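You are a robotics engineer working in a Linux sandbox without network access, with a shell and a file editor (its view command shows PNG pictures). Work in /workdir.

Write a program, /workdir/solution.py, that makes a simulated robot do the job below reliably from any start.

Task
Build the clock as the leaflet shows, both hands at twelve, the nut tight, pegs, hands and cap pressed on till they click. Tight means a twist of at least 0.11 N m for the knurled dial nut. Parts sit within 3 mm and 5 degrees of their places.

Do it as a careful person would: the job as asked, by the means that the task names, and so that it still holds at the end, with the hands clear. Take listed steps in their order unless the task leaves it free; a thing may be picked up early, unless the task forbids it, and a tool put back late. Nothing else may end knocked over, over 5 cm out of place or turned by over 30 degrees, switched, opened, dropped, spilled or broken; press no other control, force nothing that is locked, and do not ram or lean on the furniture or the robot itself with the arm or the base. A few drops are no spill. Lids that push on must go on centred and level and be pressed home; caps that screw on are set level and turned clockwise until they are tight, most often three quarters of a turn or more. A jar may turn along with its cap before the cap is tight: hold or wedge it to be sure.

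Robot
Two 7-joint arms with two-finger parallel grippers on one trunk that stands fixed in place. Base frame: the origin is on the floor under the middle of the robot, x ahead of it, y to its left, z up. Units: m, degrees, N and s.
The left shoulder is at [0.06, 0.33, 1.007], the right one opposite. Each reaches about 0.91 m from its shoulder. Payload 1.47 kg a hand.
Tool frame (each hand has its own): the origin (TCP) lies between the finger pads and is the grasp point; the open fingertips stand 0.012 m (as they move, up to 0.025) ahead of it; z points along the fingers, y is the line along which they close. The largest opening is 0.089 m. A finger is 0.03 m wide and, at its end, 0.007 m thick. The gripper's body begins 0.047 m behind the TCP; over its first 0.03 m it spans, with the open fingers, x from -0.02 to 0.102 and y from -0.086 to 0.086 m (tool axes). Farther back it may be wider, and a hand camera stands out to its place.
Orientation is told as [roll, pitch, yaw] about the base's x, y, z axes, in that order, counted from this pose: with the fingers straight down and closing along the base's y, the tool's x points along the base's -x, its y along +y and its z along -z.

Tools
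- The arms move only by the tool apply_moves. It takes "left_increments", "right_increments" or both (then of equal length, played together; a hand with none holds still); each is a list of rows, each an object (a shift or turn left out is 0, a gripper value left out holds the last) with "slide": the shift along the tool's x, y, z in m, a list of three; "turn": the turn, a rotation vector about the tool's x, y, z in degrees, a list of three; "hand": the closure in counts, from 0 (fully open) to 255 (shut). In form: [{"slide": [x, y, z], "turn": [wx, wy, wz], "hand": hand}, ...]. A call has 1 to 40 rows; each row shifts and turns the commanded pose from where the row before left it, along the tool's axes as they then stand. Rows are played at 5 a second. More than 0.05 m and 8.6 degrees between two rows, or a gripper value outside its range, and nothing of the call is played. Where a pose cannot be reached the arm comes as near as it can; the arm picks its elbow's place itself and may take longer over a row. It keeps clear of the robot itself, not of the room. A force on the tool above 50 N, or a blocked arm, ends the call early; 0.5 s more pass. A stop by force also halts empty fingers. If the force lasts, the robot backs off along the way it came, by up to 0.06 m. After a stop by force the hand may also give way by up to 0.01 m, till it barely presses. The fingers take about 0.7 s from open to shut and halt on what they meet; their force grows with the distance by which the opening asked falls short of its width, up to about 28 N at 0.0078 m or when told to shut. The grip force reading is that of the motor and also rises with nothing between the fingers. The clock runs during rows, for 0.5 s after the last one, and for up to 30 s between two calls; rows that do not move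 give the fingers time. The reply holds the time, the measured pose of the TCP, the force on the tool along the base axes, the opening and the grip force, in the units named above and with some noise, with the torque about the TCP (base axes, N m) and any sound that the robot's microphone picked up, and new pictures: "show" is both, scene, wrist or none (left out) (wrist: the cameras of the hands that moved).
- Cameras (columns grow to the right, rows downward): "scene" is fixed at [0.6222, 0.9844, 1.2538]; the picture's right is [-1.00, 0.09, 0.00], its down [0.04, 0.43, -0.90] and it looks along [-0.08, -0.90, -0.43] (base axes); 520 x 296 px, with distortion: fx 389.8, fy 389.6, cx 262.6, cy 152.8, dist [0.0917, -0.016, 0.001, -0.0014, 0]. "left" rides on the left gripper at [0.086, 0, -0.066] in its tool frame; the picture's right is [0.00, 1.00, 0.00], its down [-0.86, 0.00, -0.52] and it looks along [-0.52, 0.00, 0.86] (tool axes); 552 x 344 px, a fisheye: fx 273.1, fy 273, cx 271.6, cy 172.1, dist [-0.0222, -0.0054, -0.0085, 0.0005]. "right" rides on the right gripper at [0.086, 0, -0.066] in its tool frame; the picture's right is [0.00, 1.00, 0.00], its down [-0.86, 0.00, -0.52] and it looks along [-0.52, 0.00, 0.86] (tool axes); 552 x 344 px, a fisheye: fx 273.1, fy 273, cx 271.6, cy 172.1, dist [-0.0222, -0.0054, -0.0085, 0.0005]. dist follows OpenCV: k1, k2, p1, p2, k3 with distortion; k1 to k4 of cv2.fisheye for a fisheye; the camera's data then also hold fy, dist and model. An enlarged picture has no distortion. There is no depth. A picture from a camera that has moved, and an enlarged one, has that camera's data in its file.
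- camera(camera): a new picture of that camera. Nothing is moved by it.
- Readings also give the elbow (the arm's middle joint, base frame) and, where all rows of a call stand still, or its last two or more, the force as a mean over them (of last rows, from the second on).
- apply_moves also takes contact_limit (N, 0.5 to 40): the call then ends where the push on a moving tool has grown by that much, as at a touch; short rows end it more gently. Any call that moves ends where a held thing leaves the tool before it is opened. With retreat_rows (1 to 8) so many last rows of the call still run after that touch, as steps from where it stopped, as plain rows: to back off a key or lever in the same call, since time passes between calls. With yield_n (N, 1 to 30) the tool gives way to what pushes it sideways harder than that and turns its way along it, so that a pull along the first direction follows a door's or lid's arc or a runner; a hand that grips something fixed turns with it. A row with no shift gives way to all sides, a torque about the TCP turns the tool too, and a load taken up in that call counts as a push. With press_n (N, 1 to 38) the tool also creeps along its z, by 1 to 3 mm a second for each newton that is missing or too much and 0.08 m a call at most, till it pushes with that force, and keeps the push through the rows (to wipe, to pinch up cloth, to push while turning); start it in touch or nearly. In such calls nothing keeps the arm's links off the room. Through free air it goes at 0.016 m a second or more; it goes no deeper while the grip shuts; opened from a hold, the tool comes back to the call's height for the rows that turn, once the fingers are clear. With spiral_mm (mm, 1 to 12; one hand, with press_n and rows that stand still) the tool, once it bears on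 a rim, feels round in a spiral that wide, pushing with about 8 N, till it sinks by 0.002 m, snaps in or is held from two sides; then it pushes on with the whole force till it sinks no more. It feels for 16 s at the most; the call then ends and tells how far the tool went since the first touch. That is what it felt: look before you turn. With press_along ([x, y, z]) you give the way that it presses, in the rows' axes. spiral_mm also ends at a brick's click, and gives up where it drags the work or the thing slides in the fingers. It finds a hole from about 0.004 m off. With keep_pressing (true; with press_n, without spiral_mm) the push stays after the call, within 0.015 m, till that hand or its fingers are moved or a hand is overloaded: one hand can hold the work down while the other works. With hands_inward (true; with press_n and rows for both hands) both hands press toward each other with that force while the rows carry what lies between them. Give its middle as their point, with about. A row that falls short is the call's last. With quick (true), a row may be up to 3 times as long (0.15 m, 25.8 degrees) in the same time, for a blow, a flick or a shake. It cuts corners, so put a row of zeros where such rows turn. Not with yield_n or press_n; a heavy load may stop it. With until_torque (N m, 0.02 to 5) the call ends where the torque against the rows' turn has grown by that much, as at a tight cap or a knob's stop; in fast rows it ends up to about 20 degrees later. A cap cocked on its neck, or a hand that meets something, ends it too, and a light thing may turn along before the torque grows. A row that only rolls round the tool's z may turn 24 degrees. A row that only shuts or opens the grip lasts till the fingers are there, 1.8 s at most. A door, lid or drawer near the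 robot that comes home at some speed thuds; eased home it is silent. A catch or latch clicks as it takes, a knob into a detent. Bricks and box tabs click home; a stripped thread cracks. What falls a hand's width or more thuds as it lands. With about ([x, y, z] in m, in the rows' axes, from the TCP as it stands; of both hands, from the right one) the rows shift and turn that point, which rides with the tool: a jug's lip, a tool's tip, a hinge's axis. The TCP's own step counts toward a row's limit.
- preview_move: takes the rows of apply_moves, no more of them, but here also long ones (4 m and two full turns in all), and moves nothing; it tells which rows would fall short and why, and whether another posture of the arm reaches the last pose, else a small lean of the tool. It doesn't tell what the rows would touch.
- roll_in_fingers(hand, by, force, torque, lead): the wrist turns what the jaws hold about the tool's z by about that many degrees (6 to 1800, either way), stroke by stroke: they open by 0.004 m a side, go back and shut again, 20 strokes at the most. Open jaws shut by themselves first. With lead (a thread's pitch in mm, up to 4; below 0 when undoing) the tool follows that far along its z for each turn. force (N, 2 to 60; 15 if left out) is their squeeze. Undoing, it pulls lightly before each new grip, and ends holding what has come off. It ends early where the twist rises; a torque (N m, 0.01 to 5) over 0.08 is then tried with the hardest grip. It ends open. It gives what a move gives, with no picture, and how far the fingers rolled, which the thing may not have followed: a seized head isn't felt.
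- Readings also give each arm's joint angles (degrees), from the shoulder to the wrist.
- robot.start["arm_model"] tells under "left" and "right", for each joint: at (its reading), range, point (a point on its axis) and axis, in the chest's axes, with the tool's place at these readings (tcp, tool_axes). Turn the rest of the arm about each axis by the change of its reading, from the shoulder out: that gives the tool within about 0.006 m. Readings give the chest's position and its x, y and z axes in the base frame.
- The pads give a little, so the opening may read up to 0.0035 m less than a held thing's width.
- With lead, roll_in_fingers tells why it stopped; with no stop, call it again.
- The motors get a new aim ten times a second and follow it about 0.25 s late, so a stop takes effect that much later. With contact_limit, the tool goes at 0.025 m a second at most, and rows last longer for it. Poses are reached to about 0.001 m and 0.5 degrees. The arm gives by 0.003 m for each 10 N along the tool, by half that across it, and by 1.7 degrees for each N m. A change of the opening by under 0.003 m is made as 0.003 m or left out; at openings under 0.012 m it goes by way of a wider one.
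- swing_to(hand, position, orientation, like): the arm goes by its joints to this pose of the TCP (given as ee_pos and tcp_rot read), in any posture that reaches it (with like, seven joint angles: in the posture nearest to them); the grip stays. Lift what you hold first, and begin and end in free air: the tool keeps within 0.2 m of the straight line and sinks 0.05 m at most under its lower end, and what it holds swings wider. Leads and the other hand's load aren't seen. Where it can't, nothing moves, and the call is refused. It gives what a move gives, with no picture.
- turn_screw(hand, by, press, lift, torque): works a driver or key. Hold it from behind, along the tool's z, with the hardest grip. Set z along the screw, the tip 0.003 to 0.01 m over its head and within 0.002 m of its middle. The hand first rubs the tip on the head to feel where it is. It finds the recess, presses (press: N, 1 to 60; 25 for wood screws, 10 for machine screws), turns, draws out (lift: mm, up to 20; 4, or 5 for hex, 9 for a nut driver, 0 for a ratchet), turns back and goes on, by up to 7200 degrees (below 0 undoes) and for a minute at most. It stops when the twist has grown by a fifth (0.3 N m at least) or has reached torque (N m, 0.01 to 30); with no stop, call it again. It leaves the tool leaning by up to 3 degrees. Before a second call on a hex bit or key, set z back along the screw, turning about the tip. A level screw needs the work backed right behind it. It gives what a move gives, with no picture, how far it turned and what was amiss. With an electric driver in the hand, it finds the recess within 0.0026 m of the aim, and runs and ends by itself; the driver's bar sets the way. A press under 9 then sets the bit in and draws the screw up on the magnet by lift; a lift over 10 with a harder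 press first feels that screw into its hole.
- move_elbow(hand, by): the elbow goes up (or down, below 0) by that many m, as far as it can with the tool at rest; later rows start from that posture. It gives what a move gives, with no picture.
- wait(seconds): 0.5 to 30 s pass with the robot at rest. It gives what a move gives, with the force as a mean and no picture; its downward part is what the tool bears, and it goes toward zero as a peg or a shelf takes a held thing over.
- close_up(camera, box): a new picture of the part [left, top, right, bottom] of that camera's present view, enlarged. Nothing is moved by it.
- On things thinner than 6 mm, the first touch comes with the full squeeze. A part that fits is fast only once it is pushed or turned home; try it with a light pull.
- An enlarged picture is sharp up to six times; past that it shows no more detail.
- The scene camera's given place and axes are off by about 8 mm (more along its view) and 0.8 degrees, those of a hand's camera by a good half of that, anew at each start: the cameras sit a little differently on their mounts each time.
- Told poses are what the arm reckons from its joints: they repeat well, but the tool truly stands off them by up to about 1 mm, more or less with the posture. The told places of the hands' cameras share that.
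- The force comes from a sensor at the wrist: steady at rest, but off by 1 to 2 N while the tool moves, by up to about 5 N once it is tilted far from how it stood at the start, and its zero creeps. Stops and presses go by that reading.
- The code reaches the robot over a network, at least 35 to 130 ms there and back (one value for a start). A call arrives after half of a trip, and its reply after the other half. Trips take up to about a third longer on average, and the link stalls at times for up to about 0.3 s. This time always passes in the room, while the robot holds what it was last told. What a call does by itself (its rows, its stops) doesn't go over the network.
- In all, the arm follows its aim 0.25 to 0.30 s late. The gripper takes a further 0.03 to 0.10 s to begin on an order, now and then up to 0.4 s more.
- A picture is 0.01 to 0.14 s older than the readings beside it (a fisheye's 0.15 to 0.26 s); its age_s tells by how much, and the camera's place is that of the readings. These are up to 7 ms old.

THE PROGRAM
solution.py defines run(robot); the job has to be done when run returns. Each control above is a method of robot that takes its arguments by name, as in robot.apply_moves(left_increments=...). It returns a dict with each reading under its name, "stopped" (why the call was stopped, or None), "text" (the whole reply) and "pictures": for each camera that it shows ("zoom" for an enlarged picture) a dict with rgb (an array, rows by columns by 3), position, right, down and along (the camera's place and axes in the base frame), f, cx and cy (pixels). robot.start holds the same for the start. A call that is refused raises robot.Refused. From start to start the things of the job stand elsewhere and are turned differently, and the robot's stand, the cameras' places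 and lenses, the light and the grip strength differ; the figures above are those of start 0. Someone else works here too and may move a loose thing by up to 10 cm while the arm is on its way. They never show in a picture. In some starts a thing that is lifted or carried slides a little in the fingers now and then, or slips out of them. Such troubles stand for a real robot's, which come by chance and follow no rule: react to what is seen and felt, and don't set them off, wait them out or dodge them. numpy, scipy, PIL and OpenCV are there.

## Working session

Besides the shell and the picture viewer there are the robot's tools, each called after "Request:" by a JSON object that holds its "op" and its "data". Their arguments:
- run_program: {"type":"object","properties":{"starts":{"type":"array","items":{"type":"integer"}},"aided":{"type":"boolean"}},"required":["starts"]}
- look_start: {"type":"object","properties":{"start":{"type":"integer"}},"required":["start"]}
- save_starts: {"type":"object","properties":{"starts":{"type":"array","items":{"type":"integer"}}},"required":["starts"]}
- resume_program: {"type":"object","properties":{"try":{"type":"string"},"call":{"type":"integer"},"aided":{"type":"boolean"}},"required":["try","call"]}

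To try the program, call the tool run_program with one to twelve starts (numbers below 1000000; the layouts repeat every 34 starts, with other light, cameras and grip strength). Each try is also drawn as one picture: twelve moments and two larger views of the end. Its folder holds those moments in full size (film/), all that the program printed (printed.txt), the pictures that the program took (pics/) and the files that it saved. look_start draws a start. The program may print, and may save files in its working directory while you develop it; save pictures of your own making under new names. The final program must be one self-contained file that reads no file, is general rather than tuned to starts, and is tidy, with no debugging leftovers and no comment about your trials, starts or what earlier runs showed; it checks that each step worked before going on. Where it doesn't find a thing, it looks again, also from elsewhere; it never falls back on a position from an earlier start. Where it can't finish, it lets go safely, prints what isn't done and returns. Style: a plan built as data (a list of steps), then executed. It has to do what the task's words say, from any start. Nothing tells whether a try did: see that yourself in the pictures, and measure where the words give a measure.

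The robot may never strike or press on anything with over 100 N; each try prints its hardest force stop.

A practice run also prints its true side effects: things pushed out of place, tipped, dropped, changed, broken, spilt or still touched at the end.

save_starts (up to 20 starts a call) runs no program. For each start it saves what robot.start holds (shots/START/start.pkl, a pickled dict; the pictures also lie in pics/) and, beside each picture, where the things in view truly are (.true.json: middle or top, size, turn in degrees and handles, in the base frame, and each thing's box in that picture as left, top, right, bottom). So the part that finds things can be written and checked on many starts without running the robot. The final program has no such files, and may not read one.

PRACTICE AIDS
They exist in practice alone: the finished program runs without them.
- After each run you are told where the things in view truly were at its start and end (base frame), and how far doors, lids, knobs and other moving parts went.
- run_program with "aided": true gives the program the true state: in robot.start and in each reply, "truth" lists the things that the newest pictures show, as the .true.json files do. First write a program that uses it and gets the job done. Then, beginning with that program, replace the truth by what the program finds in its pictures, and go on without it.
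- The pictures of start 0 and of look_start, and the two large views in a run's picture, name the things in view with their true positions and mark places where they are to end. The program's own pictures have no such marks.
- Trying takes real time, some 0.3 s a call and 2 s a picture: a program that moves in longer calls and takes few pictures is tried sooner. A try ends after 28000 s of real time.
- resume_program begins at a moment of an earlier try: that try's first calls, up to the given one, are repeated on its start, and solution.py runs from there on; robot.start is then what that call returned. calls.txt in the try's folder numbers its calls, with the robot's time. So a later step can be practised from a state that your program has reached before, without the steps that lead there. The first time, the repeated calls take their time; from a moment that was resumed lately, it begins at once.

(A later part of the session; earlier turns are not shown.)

```bash
cd /workdir; cat src/c_parts.py src/d_grips.py
```

```text
# ---------------------------------------------------------------- the parts

# The kit's measures are in its own millimetres; their true size is taken from the case.
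CASE_TOP, DIAL_TOP, TRAY_FLOOR, POCKET_FLOOR, MOVEMENT_TOP, SHAFT_TIP = 23.6, 27.4, 5.8, 5.8, 21.8, 58.5
DIAL_RADIUS, RING_RADIUS, PIN_TOP = 88.75, 60.0, 13.2


def turned_part(*rings):
    """A convex piece with these (radius, height) rings."""
    return np.vstack([circle(*ring) for ring in rings])


def blade(half, root, shoulder, tip, thick):
    return np.array([[x, side * y, z] for x, y in ((root, half), (shoulder, half), (tip, 0.2))
                     for side in (-1, 1) for z in (0, thick)])


def is_upright(pose):
    return pose.R[2, 2] > 0.9


def is_lying(pose):
    return abs(pose.R[2, 2]) < 0.7


def blobs(chart, field, size, least, spacing):
    smooth = chart.blurred(chart.drawn(field), size) * chart.valid
    return chart.points(peaks(smooth, least, spacing / chart.pitch))


def round_spots(chart, field, inside, outside, least):
    """Places where the field is higher on a circle than on a wider one, nearly all the way round."""
    smooth = chart.blurred(chart.drawn(field), 0.3 * (outside - inside))
    moved = lambda by: cv2.warpAffine(smooth, np.c_[np.eye(2), -by / chart.pitch], smooth.shape[::-1],
                                      borderMode=cv2.BORDER_REPLICATE)
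    steps = np.sort([moved(inside * way) - moved(outside * way) for way in circle(1, count=12)[:, :2]], axis=0)
    return chart.points(peaks(steps[3:8].mean(axis=0) * chart.valid, least, inside / chart.pitch)[:24])


def best_heading(view, origins, probes, mm):
    """The level pose, of all headings about these origins, at which the probes read highest.

    A probe is a field, points of the part, and their weight. The origin is the middle of the first probe.
    """
    poses = [Pose(origin - R @ probes[0][1].mean(axis=0) * mm, R)
             for origin in origins for R in (spin(UP, heading) for heading in range(0, 360, 4))]
    score = sum(weight * sample(field, view.pixels(np.array([pose(mm * points) for pose in poses]))).mean(axis=1)
                for field, points, weight in probes)
    return poses[int(np.argmax(score))], score.max()


def hanger_shown(view, case, mm):
    """The share of the red hanger and post that is seen where a case of this pose has them."""
    points = case(mm * np.vstack([circle(6, 5, 8) + [97, 0, 0], block((84, 88), (-2, 2), (31,))]))
    return np.mean(sample(view.tint("red"), view.pixels(points)) * view.unhidden(points))


class Part:
    """A kind of part: its shape, which stands on z = 0, and how to tell it in a picture."""

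    name, colour, pieces = "", "", []
    rests = (TRAY_FLOOR, 0.0)      # heights at which it may lie
    spared = np.zeros((0, 3))      # points of it that the fingers keep off
    plain = 18.0                   # its likeness in a plain view
    side, keyed, soft = "right", False, False

    def __init__(self, mm):
        self.mm = mm

    def field(self, view):
        return view.tint(self.colour)

    def layers(self, view, pose):
        """Pairs of a field and the pieces whose outline shows in it."""
        return [(self.field(view), self.pieces)]

    @property
    def extent(self):
        """The radius of a ball about its origin that holds it, with some room."""
        return np.linalg.norm(np.vstack(self.pieces), axis=1).max() * self.mm + 0.01

    def must_tip(self, pose):
        return not is_upright(pose)

    def convinces(self, views, pose):
        """Whether what was fitted is this part and not something like it."""
        return self.likeness(views, pose) > 0.4 * self.plain

    def solid(self, pose, pieces=None):
        return [pose(piece * self.mm) for piece in pieces or self.pieces]

    def chart(self, view, middle, height, half):
        pitch = max(0.35 * MM, 1 / view.scale_at(middle))
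        return Chart(view, Pose(middle + height * self.mm * UP), half, pitch)

    def likeness(self, views, pose):
        """By how much the fields fall across the outline, summed along it."""
        total = 0.0
        for view in views:
            step = 1.5 * MM * view.scale_at(pose.p)
            for field, pieces in self.layers(view, pose):
                solid = self.solid(pose, pieces)
                ends, shares, normals = outline(view, solid, step)
                pixels = view.pixels(between(solid, ends, shares))
                total += np.sum(sample(field, pixels - step * normals) - sample(field, pixels + step * normals))
        return total / len(views)

    def fit(self, views, pose, spread):
        """The pose that fits the pictures, and how well; spread is along the pose's own axes (mm, degrees)."""
        def shape(pieces):
            return lambda x: self.solid(pose.nudged(x), pieces)

        spread = np.maximum(spread, 1e-3) * np.repeat([MM, np.pi / 180], 3)
        sights = [(view, field, shape(pieces)) for view in views for field, pieces in self.layers(view, pose)]
        x, quality = fit_outline(sights, np.zeros(6), spread)
        return pose.nudged(x), quality

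    def fit_at_rest(self, views, pose):
        """Like fit, for a part that lies somewhere; its height is free only if there are several views."""
        upright, several = np.abs(pose.R[2]) > 0.7, len(views) > 1
        return self.fit(views, pose, np.r_[np.where(upright, 3.0 * several, 3.0),
                                           np.where(upright, 8.0, 1.5 * several)])

    def sightings(self, views, middle, half, rests, tries, may_rest=lambda pose, rest: True):
        """The poses at which the part may lie about a point of the table, each with its quality, the best first."""
        guesses = [guess for rest in rests for guess in self.guesses(views[-1], middle + rest * self.mm * UP, half)
                   if may_rest(guess, rest)]
        groups = []
        for guess in sorted(guesses, key=lambda guess: -self.likeness(views, guess)):
            group = next((group for group in groups if apart(group[0].p, guess.p) < 0.011), None)
            groups.append([guess]) if group is None else group.append(guess)
        merit = lambda fit: fit[1] * self.likeness(views, fit[0])
        return sorted((max((self.fit_at_rest(views, guess) for guess in group[:tries]), key=merit)
                       for group in groups[:12]), key=merit, reverse=True)


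class Movement(Part):
    name, colour, width, height = "movement", "red", 52.8, 16.0
    side, keyed, plain = "left", True, 42.0
    body = block((-28.5, 28.5), (-25.5, 25.5), (0, 16))
    label = block((18.4, 29.2), (-10.4, 10.4), (15.9, 16))
    tab = block((28, 39.7), (-9.4, 9.4), (0, 5.7))
    shaft = [cylinder(3.6, 16, 30), cylinder(2.7, 30, 39), turned_part((1.6, 39), (1.6, 52), (1.1, 52.5))]
    pieces, spared = [body, label, tab, *shaft], block((35, 39), range(-9, 10, 3), (3, 5.7))

    def layers(self, view, pose):
        return [(self.field(view), [self.label, self.tab]), (view.light, self.shaft)]

    def guesses(self, view, floor, half):
        red, brass = self.field(view), view.tint("wood", ("grey",))
        chart, found = self.chart(view, floor, 16, half + 0.025), []
        probes = [(red, block((20, 24, 28), (-8, 0, 8), (16,)), 1), (red, block((32, 38), (-7, 7), (5,)), 0.5),
                  (red, block((20, 26), (-14, 14), (16,)), -0.5), (red, block((14,), (-8, 0, 8), (16,)), -0.5),
                  (brass, circle(2.8, 22, 6), 0.7), (brass, circle(15, 16, 8), -1)]
        for spot in blobs(chart, red, 5 * MM, 0.3, 0.02)[:4]:
            origins = spot + MM * block(range(-9, 10, 3), range(-9, 10, 3), (0,))
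            pose, score = best_heading(view, origins, probes, self.mm)
            found += [pose] * int(score > 1.0)
        return found


class Shaft(Part):
    """The movement, told by the brass of its shaft alone."""

    name, pieces, rests = "movement", Movement.shaft[::2], (TRAY_FLOOR,)
    width, height, plain = 3.2, 52.5, 34.0

    def field(self, view):
        return view.tint("yellow", ("grey", "red"))

    def guesses(self, view, floor, half):
        return [Pose(floor + shift) for shift in MM * block(range(-14, 15, 2), range(-14, 15, 2), (0,))]


class Sleeve(Part):
    """The movement's white sleeve, seen against the dial's sun or against brass."""

    pieces = [cylinder(2.7, 37, 45), cylinder(1.6, 45, SHAFT_TIP)]

    def field(self, view):
        return view.tint("grey", ("yellow",))


class Dial(Part):
    name, side, thickness = "dial", "left", 3.8
    rests, pieces = (38.6,), [cylinder(DIAL_RADIUS, 0, thickness)]
    holes = ring_places(np.array([0, 0, thickness, RING_RADIUS, 0]))

    def fit_holes(self, view, pose, spread=(20, 20, 20, 5, 5, 10)):
        """Its pose from its twelve holes, starting from a guess."""
        holes, spread, x = self.holes * self.mm, np.array(spread) * np.repeat([MM, np.pi / 180], 3), np.zeros(6)
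        for slack in (0.014, 0.003):
            face = pose.nudged(x) @ Pose(self.thickness * self.mm * UP)
            seen = dark_holes(Chart(view, face, 0.1, 0.3 * MM), 2.9 * self.mm)
            hours, found = match(pose.nudged(x)(holes), seen, slack)
            if len(hours) < 6:
                raise Trouble("the dial is not where it should be")
            misses = lambda x: (view.pixels(pose.nudged(x)(holes[hours])) - view.pixels(seen[found])).ravel()
            x = least_squares(lambda x: np.r_[misses(x), x / spread], x, x_scale=spread, loss="soft_l1").x
        return pose.nudged(x)

    def guesses(self, view, floor, half):
        holes = dark_holes(Chart(view, Pose(floor + self.thickness * self.mm * UP), half, 0.5 * MM), 2.9 * self.mm)
        found = []
        for ring in rings_among(holes, 8):
            headings = ring[4] + np.arange(0, 360, 30)
            scores = [self.signs_of_twelve(view, ring, heading) for heading in headings]
            log('twelve', np.round(scores, 2))
            if max(scores) > 0.4:
                middle = view.pose.p + (ring[:3] - view.pose.p) * RING_RADIUS * self.mm / ring[3]
                found.append(Pose(middle - self.thickness * self.mm * UP, spin(UP, headings[np.argmax(scores)])))
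        return found

    @staticmethod
    def signs_of_twelve(view, ring, heading):
        """How plainly the rim has a dark notch at this heading and the blue wave opposite."""
        rim = ring[:3] + ring[3] * 84 / RING_RADIUS * np.array([level(heading + turn)
                                                                for turn in (0, -7, 7, 155, 180, 205)])
        seen, pixels = view.unhidden(rim), view.pixels(rim)
        light, blue = sample(view.light, pixels), sample(view.tint("blue", ("grey",)), pixels) * seen
        return max(light[1:3].min() - light[0], 0) * seen[:3].all() + blue[3:].mean()


class RoundPart(Part):
    radius, height, contrast = 0.0, 0.0, 0.25

    @property
    def pieces(self):
        return [cylinder(self.radius, 0, self.height)]

    @property
    def width(self):
        return 2 * self.radius

    def guesses(self, view, floor, half):
        chart = self.chart(view, floor, self.height / 2, half)
        spots = round_spots(chart, self.field(view), (self.radius - 2) * self.mm,
                            (self.radius + 2.5) * self.mm, self.contrast)
        return [Pose(spot - self.height / 2 * self.mm * UP) for spot in spots]

    def centred(self, view, spot, floor, height, axis):
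        """The pose with its z along the axis whose middle is so high, on the line of sight to the spot."""
        middle = view.on_plane(view.pixels(spot), floor + height * self.mm * UP)
        return Pose(middle - self.height / 2 * self.mm * axis, axes_about(axis, UP))

    def overturned(self, pose):
        return pose @ Pose(self.height * self.mm * UP, spin([1, 0, 0], 180))

    def on_its_side(self, view, spot, floor, headings=range(-90, 90, 15)):
        return [self.centred(view, spot, floor, self.radius, level(heading)) for heading in headings]


class RubberWasher(RoundPart):
    name, radius, height, rests, contrast = "rubber washer", 12.0, 1.8, (PIN_TOP, TRAY_FLOOR, 0.0), 0.12
    side, soft = "left", True

    def field(self, view):
        return -view.light


class BrassWasher(RoundPart):
    name, radius, height, rests = "brass washer", 9.9, 1.6, (PIN_TOP, TRAY_FLOOR, 0.0)
    side, plain = "left", 28.0

    def field(self, view):
        return view.warmth


class Stub(RoundPart):
    """A part that is thick enough to lie on its side."""

    colour = "yellow"

    def guesses(self, view, floor, half):
        spots = blobs(self.chart(view, floor, self.radius, half), view.tint(self.colour), 3 * MM, 0.3, 0.012)[:4]
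        return super().guesses(view, floor, half) + [
            pose for spot in spots for pose in self.on_its_side(view, spot, floor)]


class Nut(Stub):
    name, radius, height, plain = "nut", 9.6, 7.9, 27.0

    def field(self, view):
        return view.warmth


class Cap(Stub):
    name, radius, height = "cap", 6.0, 9.0

    def fit_at_rest(self, views, pose):
        """It stands on its top if its hole shows."""
        pose, quality = super().fit_at_rest(views, pose)
        middle, around = (sample(views[-1].light, views[-1].pixels(pose(self.mm * points))) for points in (
            block((-1.2, 0, 1.2), (-1.2, 0, 1.2), (self.height,)), circle(4, self.height)))
        log('  cap hole %.2f' % (np.median(around) - np.sort(middle)[1]))
        if len(views) > 1 and is_upright(pose) and np.sort(middle)[1] < np.median(around) - 0.2:
            pose = self.overturned(pose)
        return pose, quality


class Peg(RoundPart):
    """Its origin is under the head, and its z runs from the stem to the head."""

    radius, height, stem, stem_width, socket = 6.0, 9.5, 12.0, 4.7, 14.0
    pieces = [turned_part((6, 0), (6, 8.6), (5.1, 9.5)), turned_part((1.3, -12), (2.35, -10.9), (2.35, 0))]

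    def __init__(self, mm, colour):
        self.mm, self.colour, self.name = mm, colour, colour + " peg"

    def must_tip(self, pose):
        return not is_lying(pose)

    def layers(self, view, pose):
        return [(self.field(view), self.pieces[:1] if is_upright(pose) else self.pieces)]

    def convinces(self, views, pose):
        """The cap has no stem, and a hand's blade is longer than one."""
        axis = pose(block((0,), (0,), (4, -9.5, -19, -27)) * self.mm)
        head, stem, *beyond = np.median([sample(self.field(view), view.pixels(axis)) for view in views], axis=0)
        return super().convinces(views, pose) and (is_upright(pose) or stem > 0.4 * head > min(beyond))

    def guesses(self, view, floor, half):
        found = []
        for spot in blobs(self.chart(view, floor, self.radius, half), self.field(view), 3 * MM, 0.3, 0.008)[:10]:
            found += self.on_its_side(view, spot, floor, range(0, 360, 15)) + [
                self.centred(view, spot, floor, self.socket + self.height / 2, UP),
                self.centred(view, spot, floor, self.height / 2, -UP)]
        return found


class Crown(Part):
    """A peg's head or the cap as the hand that holds it sees it: the side is pale, the upper edge is plain."""

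    def __init__(self, part):
        self.mm, self.colour, edge = part.mm, part.colour, part.height - 0.9
        self.pieces = [cylinder(part.radius, edge - 0.1, edge), cylinder(part.radius, 0, edge)]

    def layers(self, view, pose):
        tint = view.tint(self.colour, ("grey", "blue"))
        return [(self.field(view), self.pieces[:1]), (np.minimum(tint, 0.4), self.pieces[1:])]


class Gleam(Part):
    """A brass part as it looks from straight above, where it mirrors the light."""

    def __init__(self, part):
        self.mm, self.pieces = part.mm, part.pieces

    def field(self, view):
        return view.light


class Hand(RoundPart):
    """Its origin is under the hub, and its x runs along the blade."""

    blade, keyed, plain, spared = None, True, 45.0, block(range(12, 31, 3), (0,), (2,))

    @property
    def pieces(self):
        return [cylinder(self.radius, 0, self.height), self.blade]

    def fit(self, views, pose, spread):
        """The blade may have swung about the round hub."""
        swung = [pose @ Pose(R=spin(UP, angle)) for angle in range(-45, 46, 3)]
        return super().fit(views, max(swung, key=lambda each: self.likeness(views, each)), spread)

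    def guesses(self, view, floor, half):
        field, found = self.field(view), []
        along = np.linspace(12, self.blade[:, 0].max() - 8, 6)
        probes = [(field, circle(self.radius - 2, self.height / 2, 8), 1), (field, block(along, (0,), (1,)), 1),
                  (field, block(along[2:], (-8, 8), (1,)), -1), (field, circle(self.radius + 4, 3, 8)[1:], -1)]
        for spot in blobs(self.chart(view, floor, self.height / 2, half), field, 4 * MM, 0.25, 0.012)[:6]:
            pose, score = best_heading(view, spot + MM * block((-3, 0, 3), (-3, 0, 3), (0,)), probes, self.mm)
            found += [pose, self.overturned(pose)] * int(score > 0.7)
        return found


class HourHand(Hand):
    name, colour, radius, height, blade = "hour hand", "red", 7.9, 7.0, blade(3.8, 5, 25, 33.3, 2.4)


class MinuteHand(Hand):
    name, colour, radius, height, blade = "minute hand", "blue", 6.75, 6.3, blade(2.9, 5, 43, 51, 1.5)


# ---------------------------------------------------------------- choosing a grip

def ceiling(view, scale):
    """How high above the table what each pixel shows may reach: a tray's rim, a socket, or anything else."""
    size = int(10 * MM * scale) | 1
    broad = cv2.morphologyEx(binary_fill_holes(view.colourful()).astype(np.uint8), cv2.MORPH_OPEN,
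                             cv2.getStructuringElement(cv2.MORPH_ELLIPSE, (size, size)))
    painted = np.max([view.tint(colour) for colour in PALETTE if colour not in ("grey", "wood")], axis=0) > 0.4
    return np.where(painted, 60.0, TRAY_FLOOR + np.where(broad, Peg.socket, 5.5))


def surroundings(views, part, pose, table):
    """Points on the things round a part: what is colourful in all views, the last of them from above."""
    solid, top, count = part.solid(pose), views[-1], 0
    floor = np.r_[pose.p[:2], np.vstack(solid)[:, 2].min()]
    across, up = np.arange(-45, 45.1, 1.25), np.arange(1, 29, 1.0)
    cells = floor + MM * np.stack(np.meshgrid(across, across, up), axis=-1)
    filled = sample(top.silhouette(solid, 0.8 * MM), top.pixels(cells)) < 0.5
    filled &= cells[..., 2] < table + part.mm * sample(ceiling(top, top.scale_at(floor)), top.pixels(cells))
    for view in views:
        pixels = view.pixels(cells)
        filled &= ~view.shows(pixels) | (sample(view.colourful(), pixels) > 0.5)
        count = count + view.shows(pixels)
    filled = binary_opening(filled & (count > 1), np.ones((2, 2, 2)))
    return cells[filled & ~binary_erosion(filled)]


def pinch(point, heading, tilt, width, back=None):
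    """The tool's pose at which the pads' lower corners stand either side of a point, so far behind it."""
    R = lean(heading, tilt)
    back = 3 * MM * np.cos(np.radians(2 * tilt)) if back is None else back
    lift = 31 * MM * np.sin(np.radians(max(-tilt, 0)))
    return Pose(point - back * level(heading) + lift * UP - R @ [-15 * MM, 0.0, tip_reach(width)], R)


class Grip:
    """A way to hold a part: its pose in the tool's frame, its width there, and how awkward that is."""

    def __init__(self, part, pose, tool, width, room, cost=0.0, tips=False):
        self.part, self.held, self.width = part, tool.inverse() @ pose, width
        self.opening, self.cost, self.tips, self.source = width + room, cost, tips, pose
        self.ready = False             # whether the part can be fitted from this grip

    def tool(self, pose):
        """Where the tool is when the part has this pose."""
        return pose @ self.held.inverse()

    def upright(self, point, heading):
        """Where the tool is when it leans toward the heading and the part stands upright at the point."""
        R = lean(heading, np.degrees(np.arctan2(self.held.R[0, 2], -self.held.R[2, 2])))
        return Pose(point - R @ self.held.p, R)


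ROOMS = ((9 * MM, 0.0), (4.5 * MM, 0.5))


def upright_grips(part, pose, heading, lows, tilts, back=None):
    """Grips across a part that stands as it is to end; lows and tilts are listed from the best on."""
    width, turns = part.width * part.mm, range(-80, 81, 20) if part.keyed else range(-165, 181, 15)
    return [Grip(part, pose, pinch(pose.p + low * MM * UP, heading + turn, tilt, width, back), width, room,
                 cost + abs(turn) / 100 + 0.3 * lows.index(low) + 0.2 * tilts.index(tilt))
            for turn in turns for low in lows for tilt in tilts for room, cost in ROOMS]


def stem_grips(peg, pose):
    """Grips on the stem of a lying peg that leave its head free for the other hand."""
    width, heading = peg.stem_width * peg.mm, heading_of(pose.R[:, 2])
    return [Grip(peg, pose, pinch(pose.p - 4.8 * peg.mm * UP, heading, 0, width, (31 + gap) * MM),
                 width, 0.8 * room, cost + 0.15 * gap) for gap in (2.5, 5) for room, cost in ROOMS]


def contacts(points, heading):
    """Where two pads that close across the heading first touch a solid with these corners."""
    across = np.outer((-1, 1), points @ level(heading + 90))
    return np.array([points[side > side.max() - 0.3 * MM].mean(axis=0) for side in across])


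def ways_to_pinch(part, pose):
    """Headings across which a part can be pinched, each with the two contacts, the floor under them and a cost."""
    solid, lying = part.solid(pose), is_lying(pose)
    body = np.vstack(solid) if lying else solid[0]
    axis, floor = heading_of(pose.R[:, 2 if lying else 0]), body[:, 2].min()
    ways = [(axis + turn, contacts(body, axis + turn), floor, 0.4 * (lying and turn % 90 > 0))
            for turn in range(0, 360, 15)]
    if isinstance(part, Peg) and not is_upright(pose):
        stem = pose(part.mm * circle(part.stem_width / 2, -8 if lying else -6))
        ways += [(axis + turn, contacts(stem, axis + turn), floor if lying else pose.p[2], 0.0)
                 for turn in range(0, 360, 180 if lying else 15)]
    return ways


# Leans of the tool, each with how far behind the contacts the pads' lower corners stand (mm).
STANCES = ((0, 15), (0, 4), (0, 27), (-5, 4), (13, 2.5), (27, 2), (45, 0))


def loose_grips(part, pose, bearing):
    """Grips that do to carry a part to a free place; some of them can tip it over there."""
    grips, body = [], part.solid(pose)[0]
    for heading, touch, floor, cost in ways_to_pinch(part, pose):
        width, span = np.abs((touch[1] - touch[0]) @ np.column_stack([level(heading + 90), level(heading)]))
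        tips = not is_lying(pose) or abs(wrap(heading - heading_of(pose.R[:, 2]))) < 1
        for (tilt, back), low in product(STANCES, (1.2, 3.2, 5.5) if width > 6 * MM else (1.2,)):
            tool = pinch(np.r_[touch.mean(axis=0)[:2], floor + low * MM], heading, tilt, width,
                         back * MM + span / 2 * np.sign(15 - back))
            on_pads = (np.abs(tool.local(touch)) < [14 * MM, 1, tip_reach(width) - 0.3 * MM]).all()
            if on_pads and gap_to_boxes(tool.local(body), finger_boxes(width + MM)) > 0:
                awkward = cost + abs(wrap(heading - bearing)) / 400 + abs(back - 15) / 50 + abs(tilt) / 80 + low / 8
                grips += [Grip(part, pose, tool, width, room, awkward + more, tips and tilt < 0) for room, more in ROOMS]
    return grips


def footprint(grip, pose):
    """Points of a part and of the fingertips that open round it."""
    finger = MM * np.vstack([block(np.linspace(-16, 16, 5), (0, 8), (0, -12)), block((-9, 0, 9), (13,), (-12,))])
    fingers = np.vstack([on_finger(finger, grip.opening, sign) for sign in (-1, 1)])
    corners = np.vstack([piece[::max(1, len(piece) // 8)] for piece in grip.part.solid(pose)])
    return np.vstack([grip.tool(pose)(fingers), *np.linspace(pose.p, corners, 4)])


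def clearance(grip, things):
    """How far the hand stays from the nearest of the points while it closes for a grip."""
    tool = grip.tool(grip.source)
    boxes = np.vstack([hand_boxes(grip.opening), finger_boxes(grip.width + 2 * MM)])
    low = np.array([lowest(tool, box[None]) for box in boxes]) < things[:, 2].max(initial=0) + 5 * MM
    return gap_to_boxes(tool.local(things), boxes[low])


def best_grip(arm, grips, things, least):
    """The grip within reach that keeps best clear of the things, if by the least gap; else None."""
    best, most = None, -np.inf
    for grip in sorted(grips, key=lambda grip: grip.cost):
        if 2.0 - grip.cost <= most:
            break
        if arm.reaches(grip.tool(grip.source)):
            gap = clearance(grip, things)
            worth = min(gap / MM, 2.0) - grip.cost
            if gap >= least and worth > most and arm.can_take(grip.tool(grip.source)):
                best, most = grip, worth
    return best
```

```bash
cd /workdir; cat src/e_bench.py
```

```text
# ---------------------------------------------------------------- the work place

# Offsets at which to feel for a hole, the nearest first, in units of their spacing.
FEELERS = [np.zeros(3)] + [ring * level(60 * (k + 0.5) / ring) for ring in (1, 2) for k in range(6 * ring)]


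class Bench:
    """What is known of the table and the clock, and the ways of handling things on them.

    Each arm keeps its own idea of the clock's pose, as the arms' errors differ; its origin is on the table.
    """

    def __init__(self, robot):
        self.left, self.right = self.arms = Arm(robot, "left"), Arm(robot, "right")
        self.left.clock = self.right.clock = Pose([0.68, 0.0, 0.74])
        self.mm, self.middle = MM, None
        self.face, self.pegs = CASE_TOP, {}
        self.landmark = None           # the part by which the shaft is told, and its height
        self.dial = None               # the dial's pose while it waits on its stand
        self.laid = {}                 # where a part was last put down or missed
        self.misses = []               # the tool's poses at grips that failed
        self.seen = {"left": [], "right": []}

    def other(self, arm):
        return self.right if arm is self.left else self.left

    def on_table(self, arm, point, height=0.0):
        return np.r_[point[:2], arm.clock.p[2] + height * self.mm]

    def on_clock(self, arm, height):
        return arm.clock + height * self.mm * UP

    def hole(self, arm, hour):
        return arm.clock(self.mm * (RING_RADIUS * level(-30 * hour) + DIAL_TOP * UP))

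    def tray(self, side):
        """The middle of the parts that were seen on one side."""
        return np.median(self.seen[side] or [self.middle + [-0.05, 0.3 if side == "left" else -0.3, 0]], axis=0)

    # -- getting about

    def travel(self, arm, goal, **options):
        """Up, across and down."""
        if apart(goal.p, arm.pose.p) > 0.02 or np.linalg.norm(arm.pose.turn_to(goal)) > 10:
            arm.swing(goal, arm.clock.p[2] + 0.095)
        return arm.move(goal, **{"rest": 3, "step": 0.025, **options})

    def park(self, arm):
        """Takes an arm out of the other's way; the dial waits over the place that it came from."""
        rest = Pose([0.46, np.copysign(0.48, arm.shoulder[1]), arm.shoulder[2]], lean(0, 25))
        if arm.grip and isinstance(arm.grip.part, Dial):
            arm.move(arm.grip.tool(arm.grip.source) + 0.06 * UP, step=0.025)
        elif np.linalg.norm(arm.pose.p - rest.p) > 0.02:
            self.travel(arm, rest, rest=1)

    def use(self, arm):
        """Makes room for an arm."""
        self.park(self.other(arm))
        return arm

    def arm_for(self, point):
        beside = point[1] - self.right.clock.p[1]
        if abs(beside) > 0.09:
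            return self.use(self.left if beside > 0 else self.right)
        return self.use(min(self.arms, key=lambda arm: apart(arm.shoulder, point)))

    def look_from(self, arm, point, distance, tilt=20.0, above=12.0, aside=0.0, turn=0.0):
        """Brings the camera over a point, leaning further where the reach asks for it."""
        for more in sorted(range(-30, 40, 3), key=abs):
            pose = arm.aim(point, distance, arm.bearing(point) + turn, tilt + more, above, aside)
            if arm.reaches(pose) and lowest(pose, hand_boxes(arm.opening)) > arm.clock.p[2] + 0.075:
                return self.travel(arm, pose)
        raise OutOfSight("a place cannot be looked at")

    # -- the clock

    def heading_by_hanger(self, view, ring, table):
        """The heading of twelve o'clock, where the red hanger is; None if that is not seen."""
        scores = [hanger_shown(view, Pose([*ring[:2], table], spin(UP, ring[4] + 30 * hour)), ring[3] / RING_RADIUS)
                  for hour in range(12)]
        return ring[4] + 30 * np.argmax(scores) if max(scores) > 0.25 else None

    def calibrate_arm(self, arm):
        """Seeks the case, and learns from it the camera's mount, the table's height and the kit's size."""
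        self.use(arm)
        for shift in [(0, 0), (0, -0.12), (0, 0.12), (-0.1, 0), (0.1, 0)]:
            spot = self.other(arm).clock.p + [*shift, 0.02]
            self.look_from(arm, spot, 0.33, 25, 5)
            view = arm.view(spot, 0.2)
            for ring in rings_among(dark_holes(Chart(view, Pose(spot), 0.22, 0.5 * MM), 2.7 * MM), 8):
                if self.heading_by_hanger(view, ring, ring[2] - CASE_TOP * MM) is None:
                    continue
                ring = calibrate(arm, ring)
                self.mm = 0.995 * ring[3] / RING_RADIUS
                table = ring[2] - CASE_TOP * self.mm + 1.2 * MM
                self.look_from(arm, ring[:3], 0.28)
                view = arm.view(ring[:3], 0.14)
                around = view.pixels(np.r_[ring[:2], table] + circle(88 * self.mm))
                grey = np.median([sample(view.rgb[..., c], around) for c in range(3)], axis=1)
                arm.grey = arm.grey * grey / grey.mean()
                heading = self.heading_by_hanger(view, ring, table)
                if heading is not None:
                    arm.clock = Pose([*ring[:2], table], spin(UP, heading))
                    self.middle = arm.clock.p
                    log('calibrated', arm.side, pstr(arm.clock), self.mm)
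                    return arm.jaws(0.03)
        raise Trouble("the case is not found")

    def see_clock(self, arm, view):
        """Finds the clock in a view by its holes and pegs; tells whether that worked."""
        face = self.on_clock(arm, self.face).p
        marks = [dark_holes(Chart(view, Pose(face), 0.22, 0.5 * MM), 2.75 * self.mm)]
        for colour in set(self.pegs.values()):
            heads = Chart(view, Pose(face + Peg.height / 2 * self.mm * UP), 0.22, 0.5 * MM)
            marks.append(blobs(heads, view.tint(colour), 4 * MM, 0.3, 0.01)[:16] - heads.plane.p + face)
        before = heading_of(arm.clock.R[:, 0])
        for ring in sorted(rings_among(np.vstack(marks), 7), key=lambda ring: apart(ring[:3], face)):
            heading = self.heading_by_hanger(view, ring, arm.clock.p[2])
            if heading is None and apart(ring[:3], face) < 0.01:
                heading = before + wrap(ring[4] - before, 30)
            if heading is not None and abs(ring[3] / self.mm / RING_RADIUS - 1) < 0.03:
                shift = self.on_table(arm, ring) - arm.clock.p
                log('clock', arm.side, mm3(shift), round(wrap(heading), 2))
                for each in self.arms:
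                    each.clock = Pose(each.clock.p + shift, spin(UP, heading))
                return True
        return False

    def sight_clock(self, arm):
        """Looks at the clock, and round about if it has been moved; returns the view."""
        self.use(arm)
        for shift in [(0, 0), (0, 0.08), (0, -0.08), (-0.08, 0), (0.06, 0)]:
            spot = self.on_clock(arm, self.face).p + [*shift, 0]
            self.look_from(arm, spot, 0.27)
            view = arm.view(spot, 0.16 if any(shift) else 0.125)
            show(view, [], 'clock')
            if self.see_clock(arm, view):
                return view
        raise Trouble("the clock is not found")

    def obstacles(self, arm):
        """Points on the clock as it stands and on the waiting dial, for the hand to keep clear of."""
        radius = DIAL_RADIUS if self.face == DIAL_TOP else 71.2
        rings = [circle(r, self.face - 1, int(2 * r)) for r in np.arange(radius, 48, -6)]
        posts = [block((0, 83, 90), (-3, 3), range(6, 32, 5)), block((0,), (0,), range(32, 60, 4))]
        pegs = [RING_RADIUS * level(-30 * hour) + circle(Peg.radius, DIAL_TOP + height, 12)
                for hour in self.pegs for height in (4, Peg.height)]
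        waiting = [self.dial(self.mm * circle(DIAL_RADIUS, Dial.thickness, 180))] if self.dial else []
        return np.vstack([arm.clock(self.mm * np.vstack(rings + posts + pegs)), *waiting])

    def find_shaft(self, arm):
        """The foot of the shaft, by a close look from where the arm is, or else by one at the whole clock."""
        part, height = self.landmark
        view = arm.view(self.on_clock(arm, 45).p, 0.025)
        pose, quality = part.fit([view], self.on_clock(arm, height), (2, 2, 0, 0, 0, 2))
        log('shaft', mm3(pose.p - self.on_clock(arm, height).p), round(quality, 2))
        show(view, [part.solid(pose)], 'shaft')
        if quality < 0.4:
            self.sight_clock(arm)
            return arm.clock.p
        return self.on_table(arm, pose.p)

    # -- finding parts

    def is_built_in(self, arm, point):
        """Whether what is seen at a point is the hanger or something that is fitted already."""
        places = [arm.clock(np.array([97, 0, 0]) * self.mm), arm.clock.p]
        return any(apart(point, place) < 0.012 for place in places + [self.hole(arm, hour) for hour in self.pegs])

    def rests_at(self, arm, part, point):
        if self.face == DIAL_TOP and apart(point, arm.clock.p) < DIAL_RADIUS * self.mm:
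            return (DIAL_TOP,)
        if apart(point, arm.clock.p) < 71.2 * self.mm:
            return CASE_TOP, POCKET_FLOOR
        return part.rests

    def overview(self, spot):
        arm = self.arm_for(spot)
        self.look_from(arm, self.on_table(arm, spot), 0.31, 16, 15)
        return arm, arm.view(self.on_table(arm, spot), 0.15)

    def spot(self, arm, view, part, middle):
        """The poses in an overview at which the part seems to lie, each after its doubts, the best first."""
        rests = {*part.rests, *self.rests_at(arm, part, arm.clock.p)}
        found = []
        for pose, quality in part.sightings([view], self.on_table(arm, middle), 0.14, rests, 1,
                                            lambda pose, rest: rest in self.rests_at(arm, part, pose.p)):
            log('  spot', part.name, mm3(pose.p), round(quality, 2), round(part.likeness([view], pose), 1))
            plainness = part.likeness([view], pose) / part.plain
            if (quality > 0.45 or plainness > 0.8) and not self.is_built_in(arm, pose.p):
                faint = plainness < 0.65 or quality < 0.45
                failures = sum(apart(miss.p, pose.p) < 0.025 for miss in self.misses)
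                found.append((faint + 0.5 * failures + 0.2 * (quality < 0.8) + 0.1 * (not is_upright(pose)), pose))
                if not faint and all(apart(pose.p, old) > 0.015 for old in self.seen[arm.side]):
                    self.seen[arm.side].append(pose.p)
        return sorted(found, key=lambda entry: entry[0])

    def candidates(self, part):
        """Places to look for a part: where it was left, its side of the table, then all the rest."""
        first = self.laid.pop(part.name, None)
        if first is not None:
            yield first
        spots = self.middle + block((-0.11, 0.07), np.arange(-0.54, 0.55, 0.18), (0,))
        near = self.tray(part.side) if first is None else first
        spots = spots[np.argsort(apart(spots, near))]
        for middles in ([near, *spots[:4]], spots[4:], spots[:8] + [-0.05, 0.08, 0]):
            doubtful = []
            for middle in middles:
                try:
                    arm, view = self.overview(middle)
                except OutOfSight:
                    continue
                show(view, [], 'over')
                for doubts, pose in self.spot(arm, view, part, middle)[:3]:
                    if doubts < 1:
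                        yield pose.p
                    elif all(apart(pose.p, other) > 0.01 for other in doubtful):
                        doubtful.append(pose.p)
            yield from doubtful[:5]

    def inspect(self, arm, part, spot):
        """Looks at a place from three sides; returns the part's pose there and the things round it, or None."""
        rests, views = self.rests_at(arm, part, spot), []
        middle = self.on_table(arm, spot, rests[0] + 6)
        for tilt, aside in ((38, 30), (38, -30), (16, 0)):
            self.look_from(arm, middle, 0.22, tilt, 15, aside)
            views.append(arm.view(middle, 0.045 + part.extent))
        for pose, quality in part.sightings(views, self.on_table(arm, spot), 0.025, rests, 3)[:1]:
            log('inspect', part.name, pstr(pose), 'tilt %.0f' % angle_between(pose.R[:, 2], UP), round(quality, 2), round(part.likeness(views, pose), 1))
            show(views[-1], [part.solid(pose)], 'inspect')
            afloat = part.height < 2 and np.abs((pose.p[2] - arm.clock.p[2]) / self.mm - rests).min() > 2.5
            if quality > 0.5 and part.convinces(views, pose) and not (afloat or self.is_built_in(arm, pose.p)):
                things = [self.obstacles(arm), pose(part.spared * self.mm)]
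                if rests == part.rests:
                    things.append(surroundings(views, part, pose, arm.clock.p[2]))
                return pose, np.vstack(things)
        return None

    def find(self, part):
        for spot in self.candidates(part):
            arm = self.arm_for(spot)
            with suppress(OutOfSight):
                found = self.inspect(arm, part, spot)
                if found:
                    return (arm, *found)
        raise Trouble(f"no {part.name} is found")

    def find_dial(self):
        """Notes where the dial waits; returns the arm that looks at it."""
        part = Dial(self.mm)
        for shift in [(0.04, 0.32), (0.04, 0.42), (0.04, 0.22), (-0.06, 0.32), (0.12, 0.32), (0, 0.1)]:
            spot = self.middle + [*shift, 0]
            for _ in range(3):
                arm, view = self.overview(spot)
                show(view, [], 'dial')
                poses = part.guesses(view, self.on_table(arm, spot, part.rests[0]), 0.2)
                if not poses:
                    break
                if apart(poses[0].p, spot) < 0.03:
                    self.dial = part.fit_holes(view, poses[0])
                    log('dial', pstr(self.dial), (self.dial.p[2] - arm.clock.p[2]) / self.mm)
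                    return arm
                spot = poses[0].p
        raise Trouble("the dial is not found")

    def beyond_dial(self, points):
        """How far outside the waiting dial's rim some points lie."""
        return apart(points, self.dial.p) - DIAL_RADIUS * self.mm if self.dial else np.inf

    # -- handling parts

    def check_hold(self, arm):
        if not arm.holds():
            raise Trouble(f"the {arm.grip.part.name} is not in the fingers")

    def pick(self, arm, grip, lift=0.018):
        part, pose = grip.part, grip.source
        self.laid[part.name] = pose.p
        self.travel(arm, grip.tool(pose) + 0.035 * UP, opening=grip.opening)
        view = arm.view(pose.p, part.extent)
        closer, quality = part.fit_at_rest([view], pose)
        log('close', mm3(closer.p - pose.p), round(quality, 2), 'w %.1f' % (grip.width * 1000), 'cost %.2f' % grip.cost, pstr(grip.held))
        show(view, [part.solid(closer)], 'close')
        if quality < 0.3 or apart(closer.p, pose.p) > 3.5 * MM:
            raise Trouble(f"the {part.name} has moved")
        tool = grip.tool(closer if quality > 0.55 else pose)
        self.misses.append(tool)
        arm.settle(tool + 0.018 * UP, 0.4 * MM, 3)
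        if arm.lower(tool, 3, 3 * MM) > (3.5 if part.height < 2 else 2.0) * MM:
            raise Trouble(f"something is in the way of the {part.name}")
        idle = arm.force
        arm.jaws(0.915 * grip.width if part.soft else 0, rest=1 + 3 * part.soft)
        log('picked', mm3(arm.pose.p - tool.p), 'w %.1f' % (arm.opening * 1000), arm.force, arm.squeeze)
        grip.held.p += arm.pose.local(tool.p) * [1, 0, 1]
        if not grip.ready:
            grip.width = min(grip.width, max(arm.opening, part.height * self.mm))
        arm.grip = grip
        self.check_hold(arm)
        arm.shift(4 * MM * UP, step=2 * MM, rest=3)
        log('weight', np.round(idle - arm.force, 1))
        if idle[2] - arm.force[2] > 2.0:
            arm.shift(-3 * MM * UP, step=MM)
            self.release(arm)
            raise Trouble(f"the fingers hold more than the {part.name}")
        arm.shift((lift - 4 * MM) * UP, step=5 * MM, rest=0)
        self.check_hold(arm)
        self.misses.pop()

    def look_in_hand(self, arm, part, spread):
        """Corrects the held part's pose in the fingers by a picture."""
        self.check_hold(arm)
        held = arm.grip.held
        view = arm.hand_view(held.p, part.extent)
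        seen, quality = part.fit([view], held, spread)
        log('in hand', mm3(seen.p - held.p), np.round(held.turn_to(seen), 1), round(quality, 2))
        show(view, [part.solid(seen)], 'hand')
        if quality > 0.5:
            arm.grip.held = seen
        return quality

    def free_room(self, arm):
        """A chart of the place where this arm's parts have lain, and the distance to the nearest thing in it."""
        middle = self.on_table(arm, self.tray(arm.side) + [0.04, 0, 0], TRAY_FLOOR)
        self.look_from(self.use(arm), middle, 0.3, 16, 15)
        view = arm.view(middle, 0.19)
        chart = Chart(view, Pose(middle + 4 * MM * UP), 0.19, MM)
        taken = binary_opening(chart.drawn(view.colourful()) > 0.5, np.ones((2, 2)))
        taken |= (apart(chart.grid, arm.clock.p) < 0.115) | (self.beyond_dial(chart.grid) < 0.015)
        return chart, distance_transform_edt(~taken & view.unhidden(chart.grid)) * chart.pitch

    def lay_down(self, arm, chart, room, tip=0.0):
        """Puts what the arm holds on the roomiest place, tipped by so many degrees."""
        grip, part, options = arm.grip, arm.grip.part, []
        tool = grip.tool(grip.source)
        tilt = np.degrees(np.arctan2(tool.R[2, 0], -tool.R[2, 2])) + tip
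        shifts = MM * block(range(-50, 91, 5), range(-140, 141, 5), (0,))
        places = self.on_table(arm, chart.plane.p, TRAY_FLOOR) + shifts
        for turn in range(-90, 91, 10):
            pose = Pose(R=lean(arm.bearing(chart.plane.p) + turn, tilt) @ grip.held.R)
            pose = pose + -np.vstack(part.solid(pose))[:, 2].min() * UP
            lying = isinstance(part, Peg) and is_lying(pose)
            prints = np.vstack([footprint(each, pose) for each in [grip] + (stem_grips(part, pose)[:1] if lying else [])])
            gaps = sample(room, chart.cells(places[:, None] + prints)).min(axis=1)
            askew = angle_between(pose.R[:, 0], arm.clock.R[:, 0]) / 10 if part.keyed else abs(turn) / 90
            askew += lying * (angle_between(pose.R[:, 2], level(arm.bearing(chart.plane.p))) / 80) ** 4
            worths = np.minimum(gaps / MM, 10) - 25 * np.linalg.norm(shifts, axis=1) - askew
            options += [(worths[best], pose + places[best]) for best in np.argsort(-worths)[:200:4]]
        blocked = []
        for worth, pose in sorted(options, key=lambda option: -option[0]):
            if (arm.reaches(grip.tool(pose) + [0.008, 0, -0.008]) and apart(pose.p, arm.shoulder) < 0.7
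                    and all(apart(pose.p, place) > 0.02 for place in blocked)):
                self.travel(arm, grip.tool(pose) + 0.03 * UP, rest=1)
                self.check_hold(arm)
                height = arm.lower(grip.tool(pose) + -0.009 * UP, step=2.5 * MM) - 0.009
                log('laid', mm3(pose.p), 'worth %.1f' % worth, mm3(arm.pose.p - grip.tool(pose).p))
                if height < 3 * MM or len(blocked) > 2:
                    self.laid[part.name] = pose.p
                    return self.release(arm)
                blocked.append(pose.p)
                arm.rise(0.04)
        raise Trouble(f"there is no free place for the {part.name}")

    def release(self, arm, room=7 * MM):
        arm.grip = None
        arm.jaws(min(arm.opening + room, WIDEST))
        arm.rise(0.045)

    def choose(self, arm, grips, things, least):
        """The best of the grips; those that have failed once count less, and after that not at all."""
        for grip in grips:
            tool = grip.tool(grip.source)
            grip.cost += sum(apart(miss.p, tool.p) < 6 * MM and np.linalg.norm(miss.turn_to(tool)) < 8
                             for miss in self.misses) ** 4
        return best_grip(arm, [grip for grip in grips if grip.cost < 16], things, least)

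    def relocate(self, arm, part, pose, things):
        """Carries a part to a free place, and tips it there if it lies on a wrong face."""
        grips = lambda: loose_grips(part, pose, arm.bearing(pose.p))
        tipping = self.choose(arm, [grip for grip in grips() if grip.tips and part.must_tip(pose)], things, 0)
        grip = tipping or self.choose(arm, grips(), things, -3 * MM)
        if grip is None:
            self.misses.append(pose)
            raise Trouble(f"the {part.name} cannot be gripped")
        log('relocate', 'tips' if tipping else '', 'gap %.1f' % (1000 * clearance(grip, things)))
        room = self.free_room(arm)
        self.pick(arm, grip)
        self.lay_down(arm, *room, 60 if tipping else 0)

    def take(self, part, ready_grips):
        """Picks a part up by one of the grips that ready_grips(arm, pose) lists; returns the arm."""
        for arm in self.arms:
            if arm.grip and arm.grip.ready:
                return self.use(arm)
            if arm.grip:
                self.lay_down(arm, *self.free_room(arm))
        for _ in range(5):
            arm, pose, things = self.find(part)
            grip = self.choose(arm, ready_grips(arm, pose), things, 0.9 * MM)
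            if grip:
                grip.ready = True
                self.pick(arm, grip)
                return arm
            self.relocate(arm, part, pose, things)
        raise Trouble(f"the {part.name} does not come to lie so that it can be taken")

    def hand_over(self, giver, tilt):
        """The other hand takes, by its head and leaning so much, the peg that the giver holds by its stem."""
        taker, peg = self.other(giver), giver.grip.part
        sign, width = np.sign(taker.shoulder[1]), peg.width * self.mm
        offer = spin([0, 1, 0], -30) @ lean(90 * sign, 45 + tilt / 2)

        def taking(pose):
            axes = Pose(pose.p, axes_about(pose.R[:, 2], -offer[:, 2]))
            return Grip(peg, axes, axes @ pinch(2 * MM * UP, 0, tilt, width), width, 11 * MM)

        over_tray = self.on_table(giver, self.tray(giver.side), 100)
        for place in np.linspace([0.6, *over_tray[1:]], [0.56, 0.0, over_tray[2]], 12):
            tool = Pose(place - offer @ giver.grip.held.p, offer)
            grip = taking(tool @ giver.grip.held)
            if giver.reaches(tool) and taker.stretch(grip.tool(grip.source)) < 0.515:
                break
        self.travel(giver, tool + -0.05 * offer[:, 2])
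        if self.look_in_hand(giver, peg, (0.3, 2, 2, 3, 2, 0)) < 0.3:
            giver.grip.ready = False
            raise Trouble(f"the {peg.name} sits badly in the fingers")
        grip = taking(tool @ giver.grip.held + (taker.clock.p - giver.clock.p))
        axis = grip.source.R[:, 2]
        self.travel(taker, grip.tool(grip.source) + (0.05 * axis + [0, 0.05 * sign, 0]), opening=grip.opening, rest=1)
        giver.move(tool, step=0.02)
        pose = giver.pose @ giver.grip.held + (taker.clock.p - giver.clock.p)
        taker.move(taking(pose).tool(taking(pose).source) + 0.018 * axis, step=0.015, rest=3)
        view = taker.view(pose.p, 0.025)
        seen, quality = peg.fit([view], pose, (2, 2, 0.5, 1, 1, 0))
        log('meet', mm3(pose.p), mm3(pose.local(seen.p)), round(quality, 2), 'tilt', tilt, giver.joints, taker.joints)
        show(view, [peg.solid(seen)], 'meet')
        grip = taking(seen if quality > 0.5 else pose)
        taker.move(grip.tool(grip.source), step=4 * MM, contact_limit=4)
        self.check_hold(giver)
        taker.jaws(0)
        log('taken', mm3(taker.pose.p - grip.tool(grip.source).p), 'w %.1f' % (taker.opening * 1000), taker.force)
        grip.held.p += taker.pose.local(grip.tool(grip.source).p) * [1, 0, 1]
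        taker.grip, grip.ready, grip.source = grip, True, Pose()
        self.check_hold(taker)
        giver.jaws(0.014)
        giver.grip = None
        giver.move(giver.pose + -0.02 * axis, giver.pose + -(0.02 * axis + 0.08 * offer[:, 2]), step=0.015)
        return self.use(taker)

    def feel_in(self, arm, goal, start, through, spacing):
        """Lowers a held part from start toward the goal, trying round about until it gets under through."""
        for offset in FEELERS:
            target = goal + spacing * offset
            arm.settle(target + start * UP, 0.3 * MM, 4)
            height = arm.lower(target)
            if height > through and apart(arm.pose.p, target.p) > 0.6 * MM:
                height = arm.lower(Pose([*arm.pose.p[:2], goal.p[2]], goal.R), 3.5)
            log('feel', mm3(spacing * offset), mm3(arm.pose.p - target.p), 'through %.1f' % (through * 1000))
            if height < through:
                return height
            self.check_hold(arm)
            start = height + 2 * MM
        arm.grip.ready = False
        raise Trouble(f"the {arm.grip.part.name} does not go into place")

    def push_home(self, arm, top, opening, travel):
        """Presses on a part with the fingertips until it clicks; top is where its top's middle is when home."""
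        for tilt in range(10, 60, 3):
            goal = pinch(top, arm.bearing(top), tilt, opening, back=0.5 * MM)
            if arm.reaches(goal + -0.025 * UP):
                break
        self.travel(arm, goal + (travel + 0.02) * UP, opening=opening)
        arm.settle(goal + (travel + 2 * MM) * UP, 0.4 * MM, 3)
        height = arm.lower(goal + -3 * MM * UP) - 3 * MM
        log('fingertips', 'tilt', tilt, 'height %.1f' % (height * 1000))
        height -= arm.press(38, height + 3 * MM, goal.local(top))
        arm.rise(0.04)
        return height

    def recover(self):
        """After a trouble: notes what the hands no longer hold, and lifts them clear."""
        for arm in self.arms:
            arm.pause()
            if arm.grip and not arm.holds():
                self.laid[arm.grip.part.name], arm.grip = arm.pose.p, None
            if not arm.grip and arm.squeeze > 5:
                arm.jaws(min(arm.opening + 7 * MM, WIDEST))
        if apart(self.left.pose.p, self.right.pose.p) < 0.15:
            for arm in self.arms:
                arm.shift(-0.06 * arm.pose.R[:, 2], step=0.015)
        for arm in self.arms:
            arm.rise(max(0.0, arm.clock.p[2] + 0.095 - lowest(arm.pose, finger_boxes(arm.opening))))
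```

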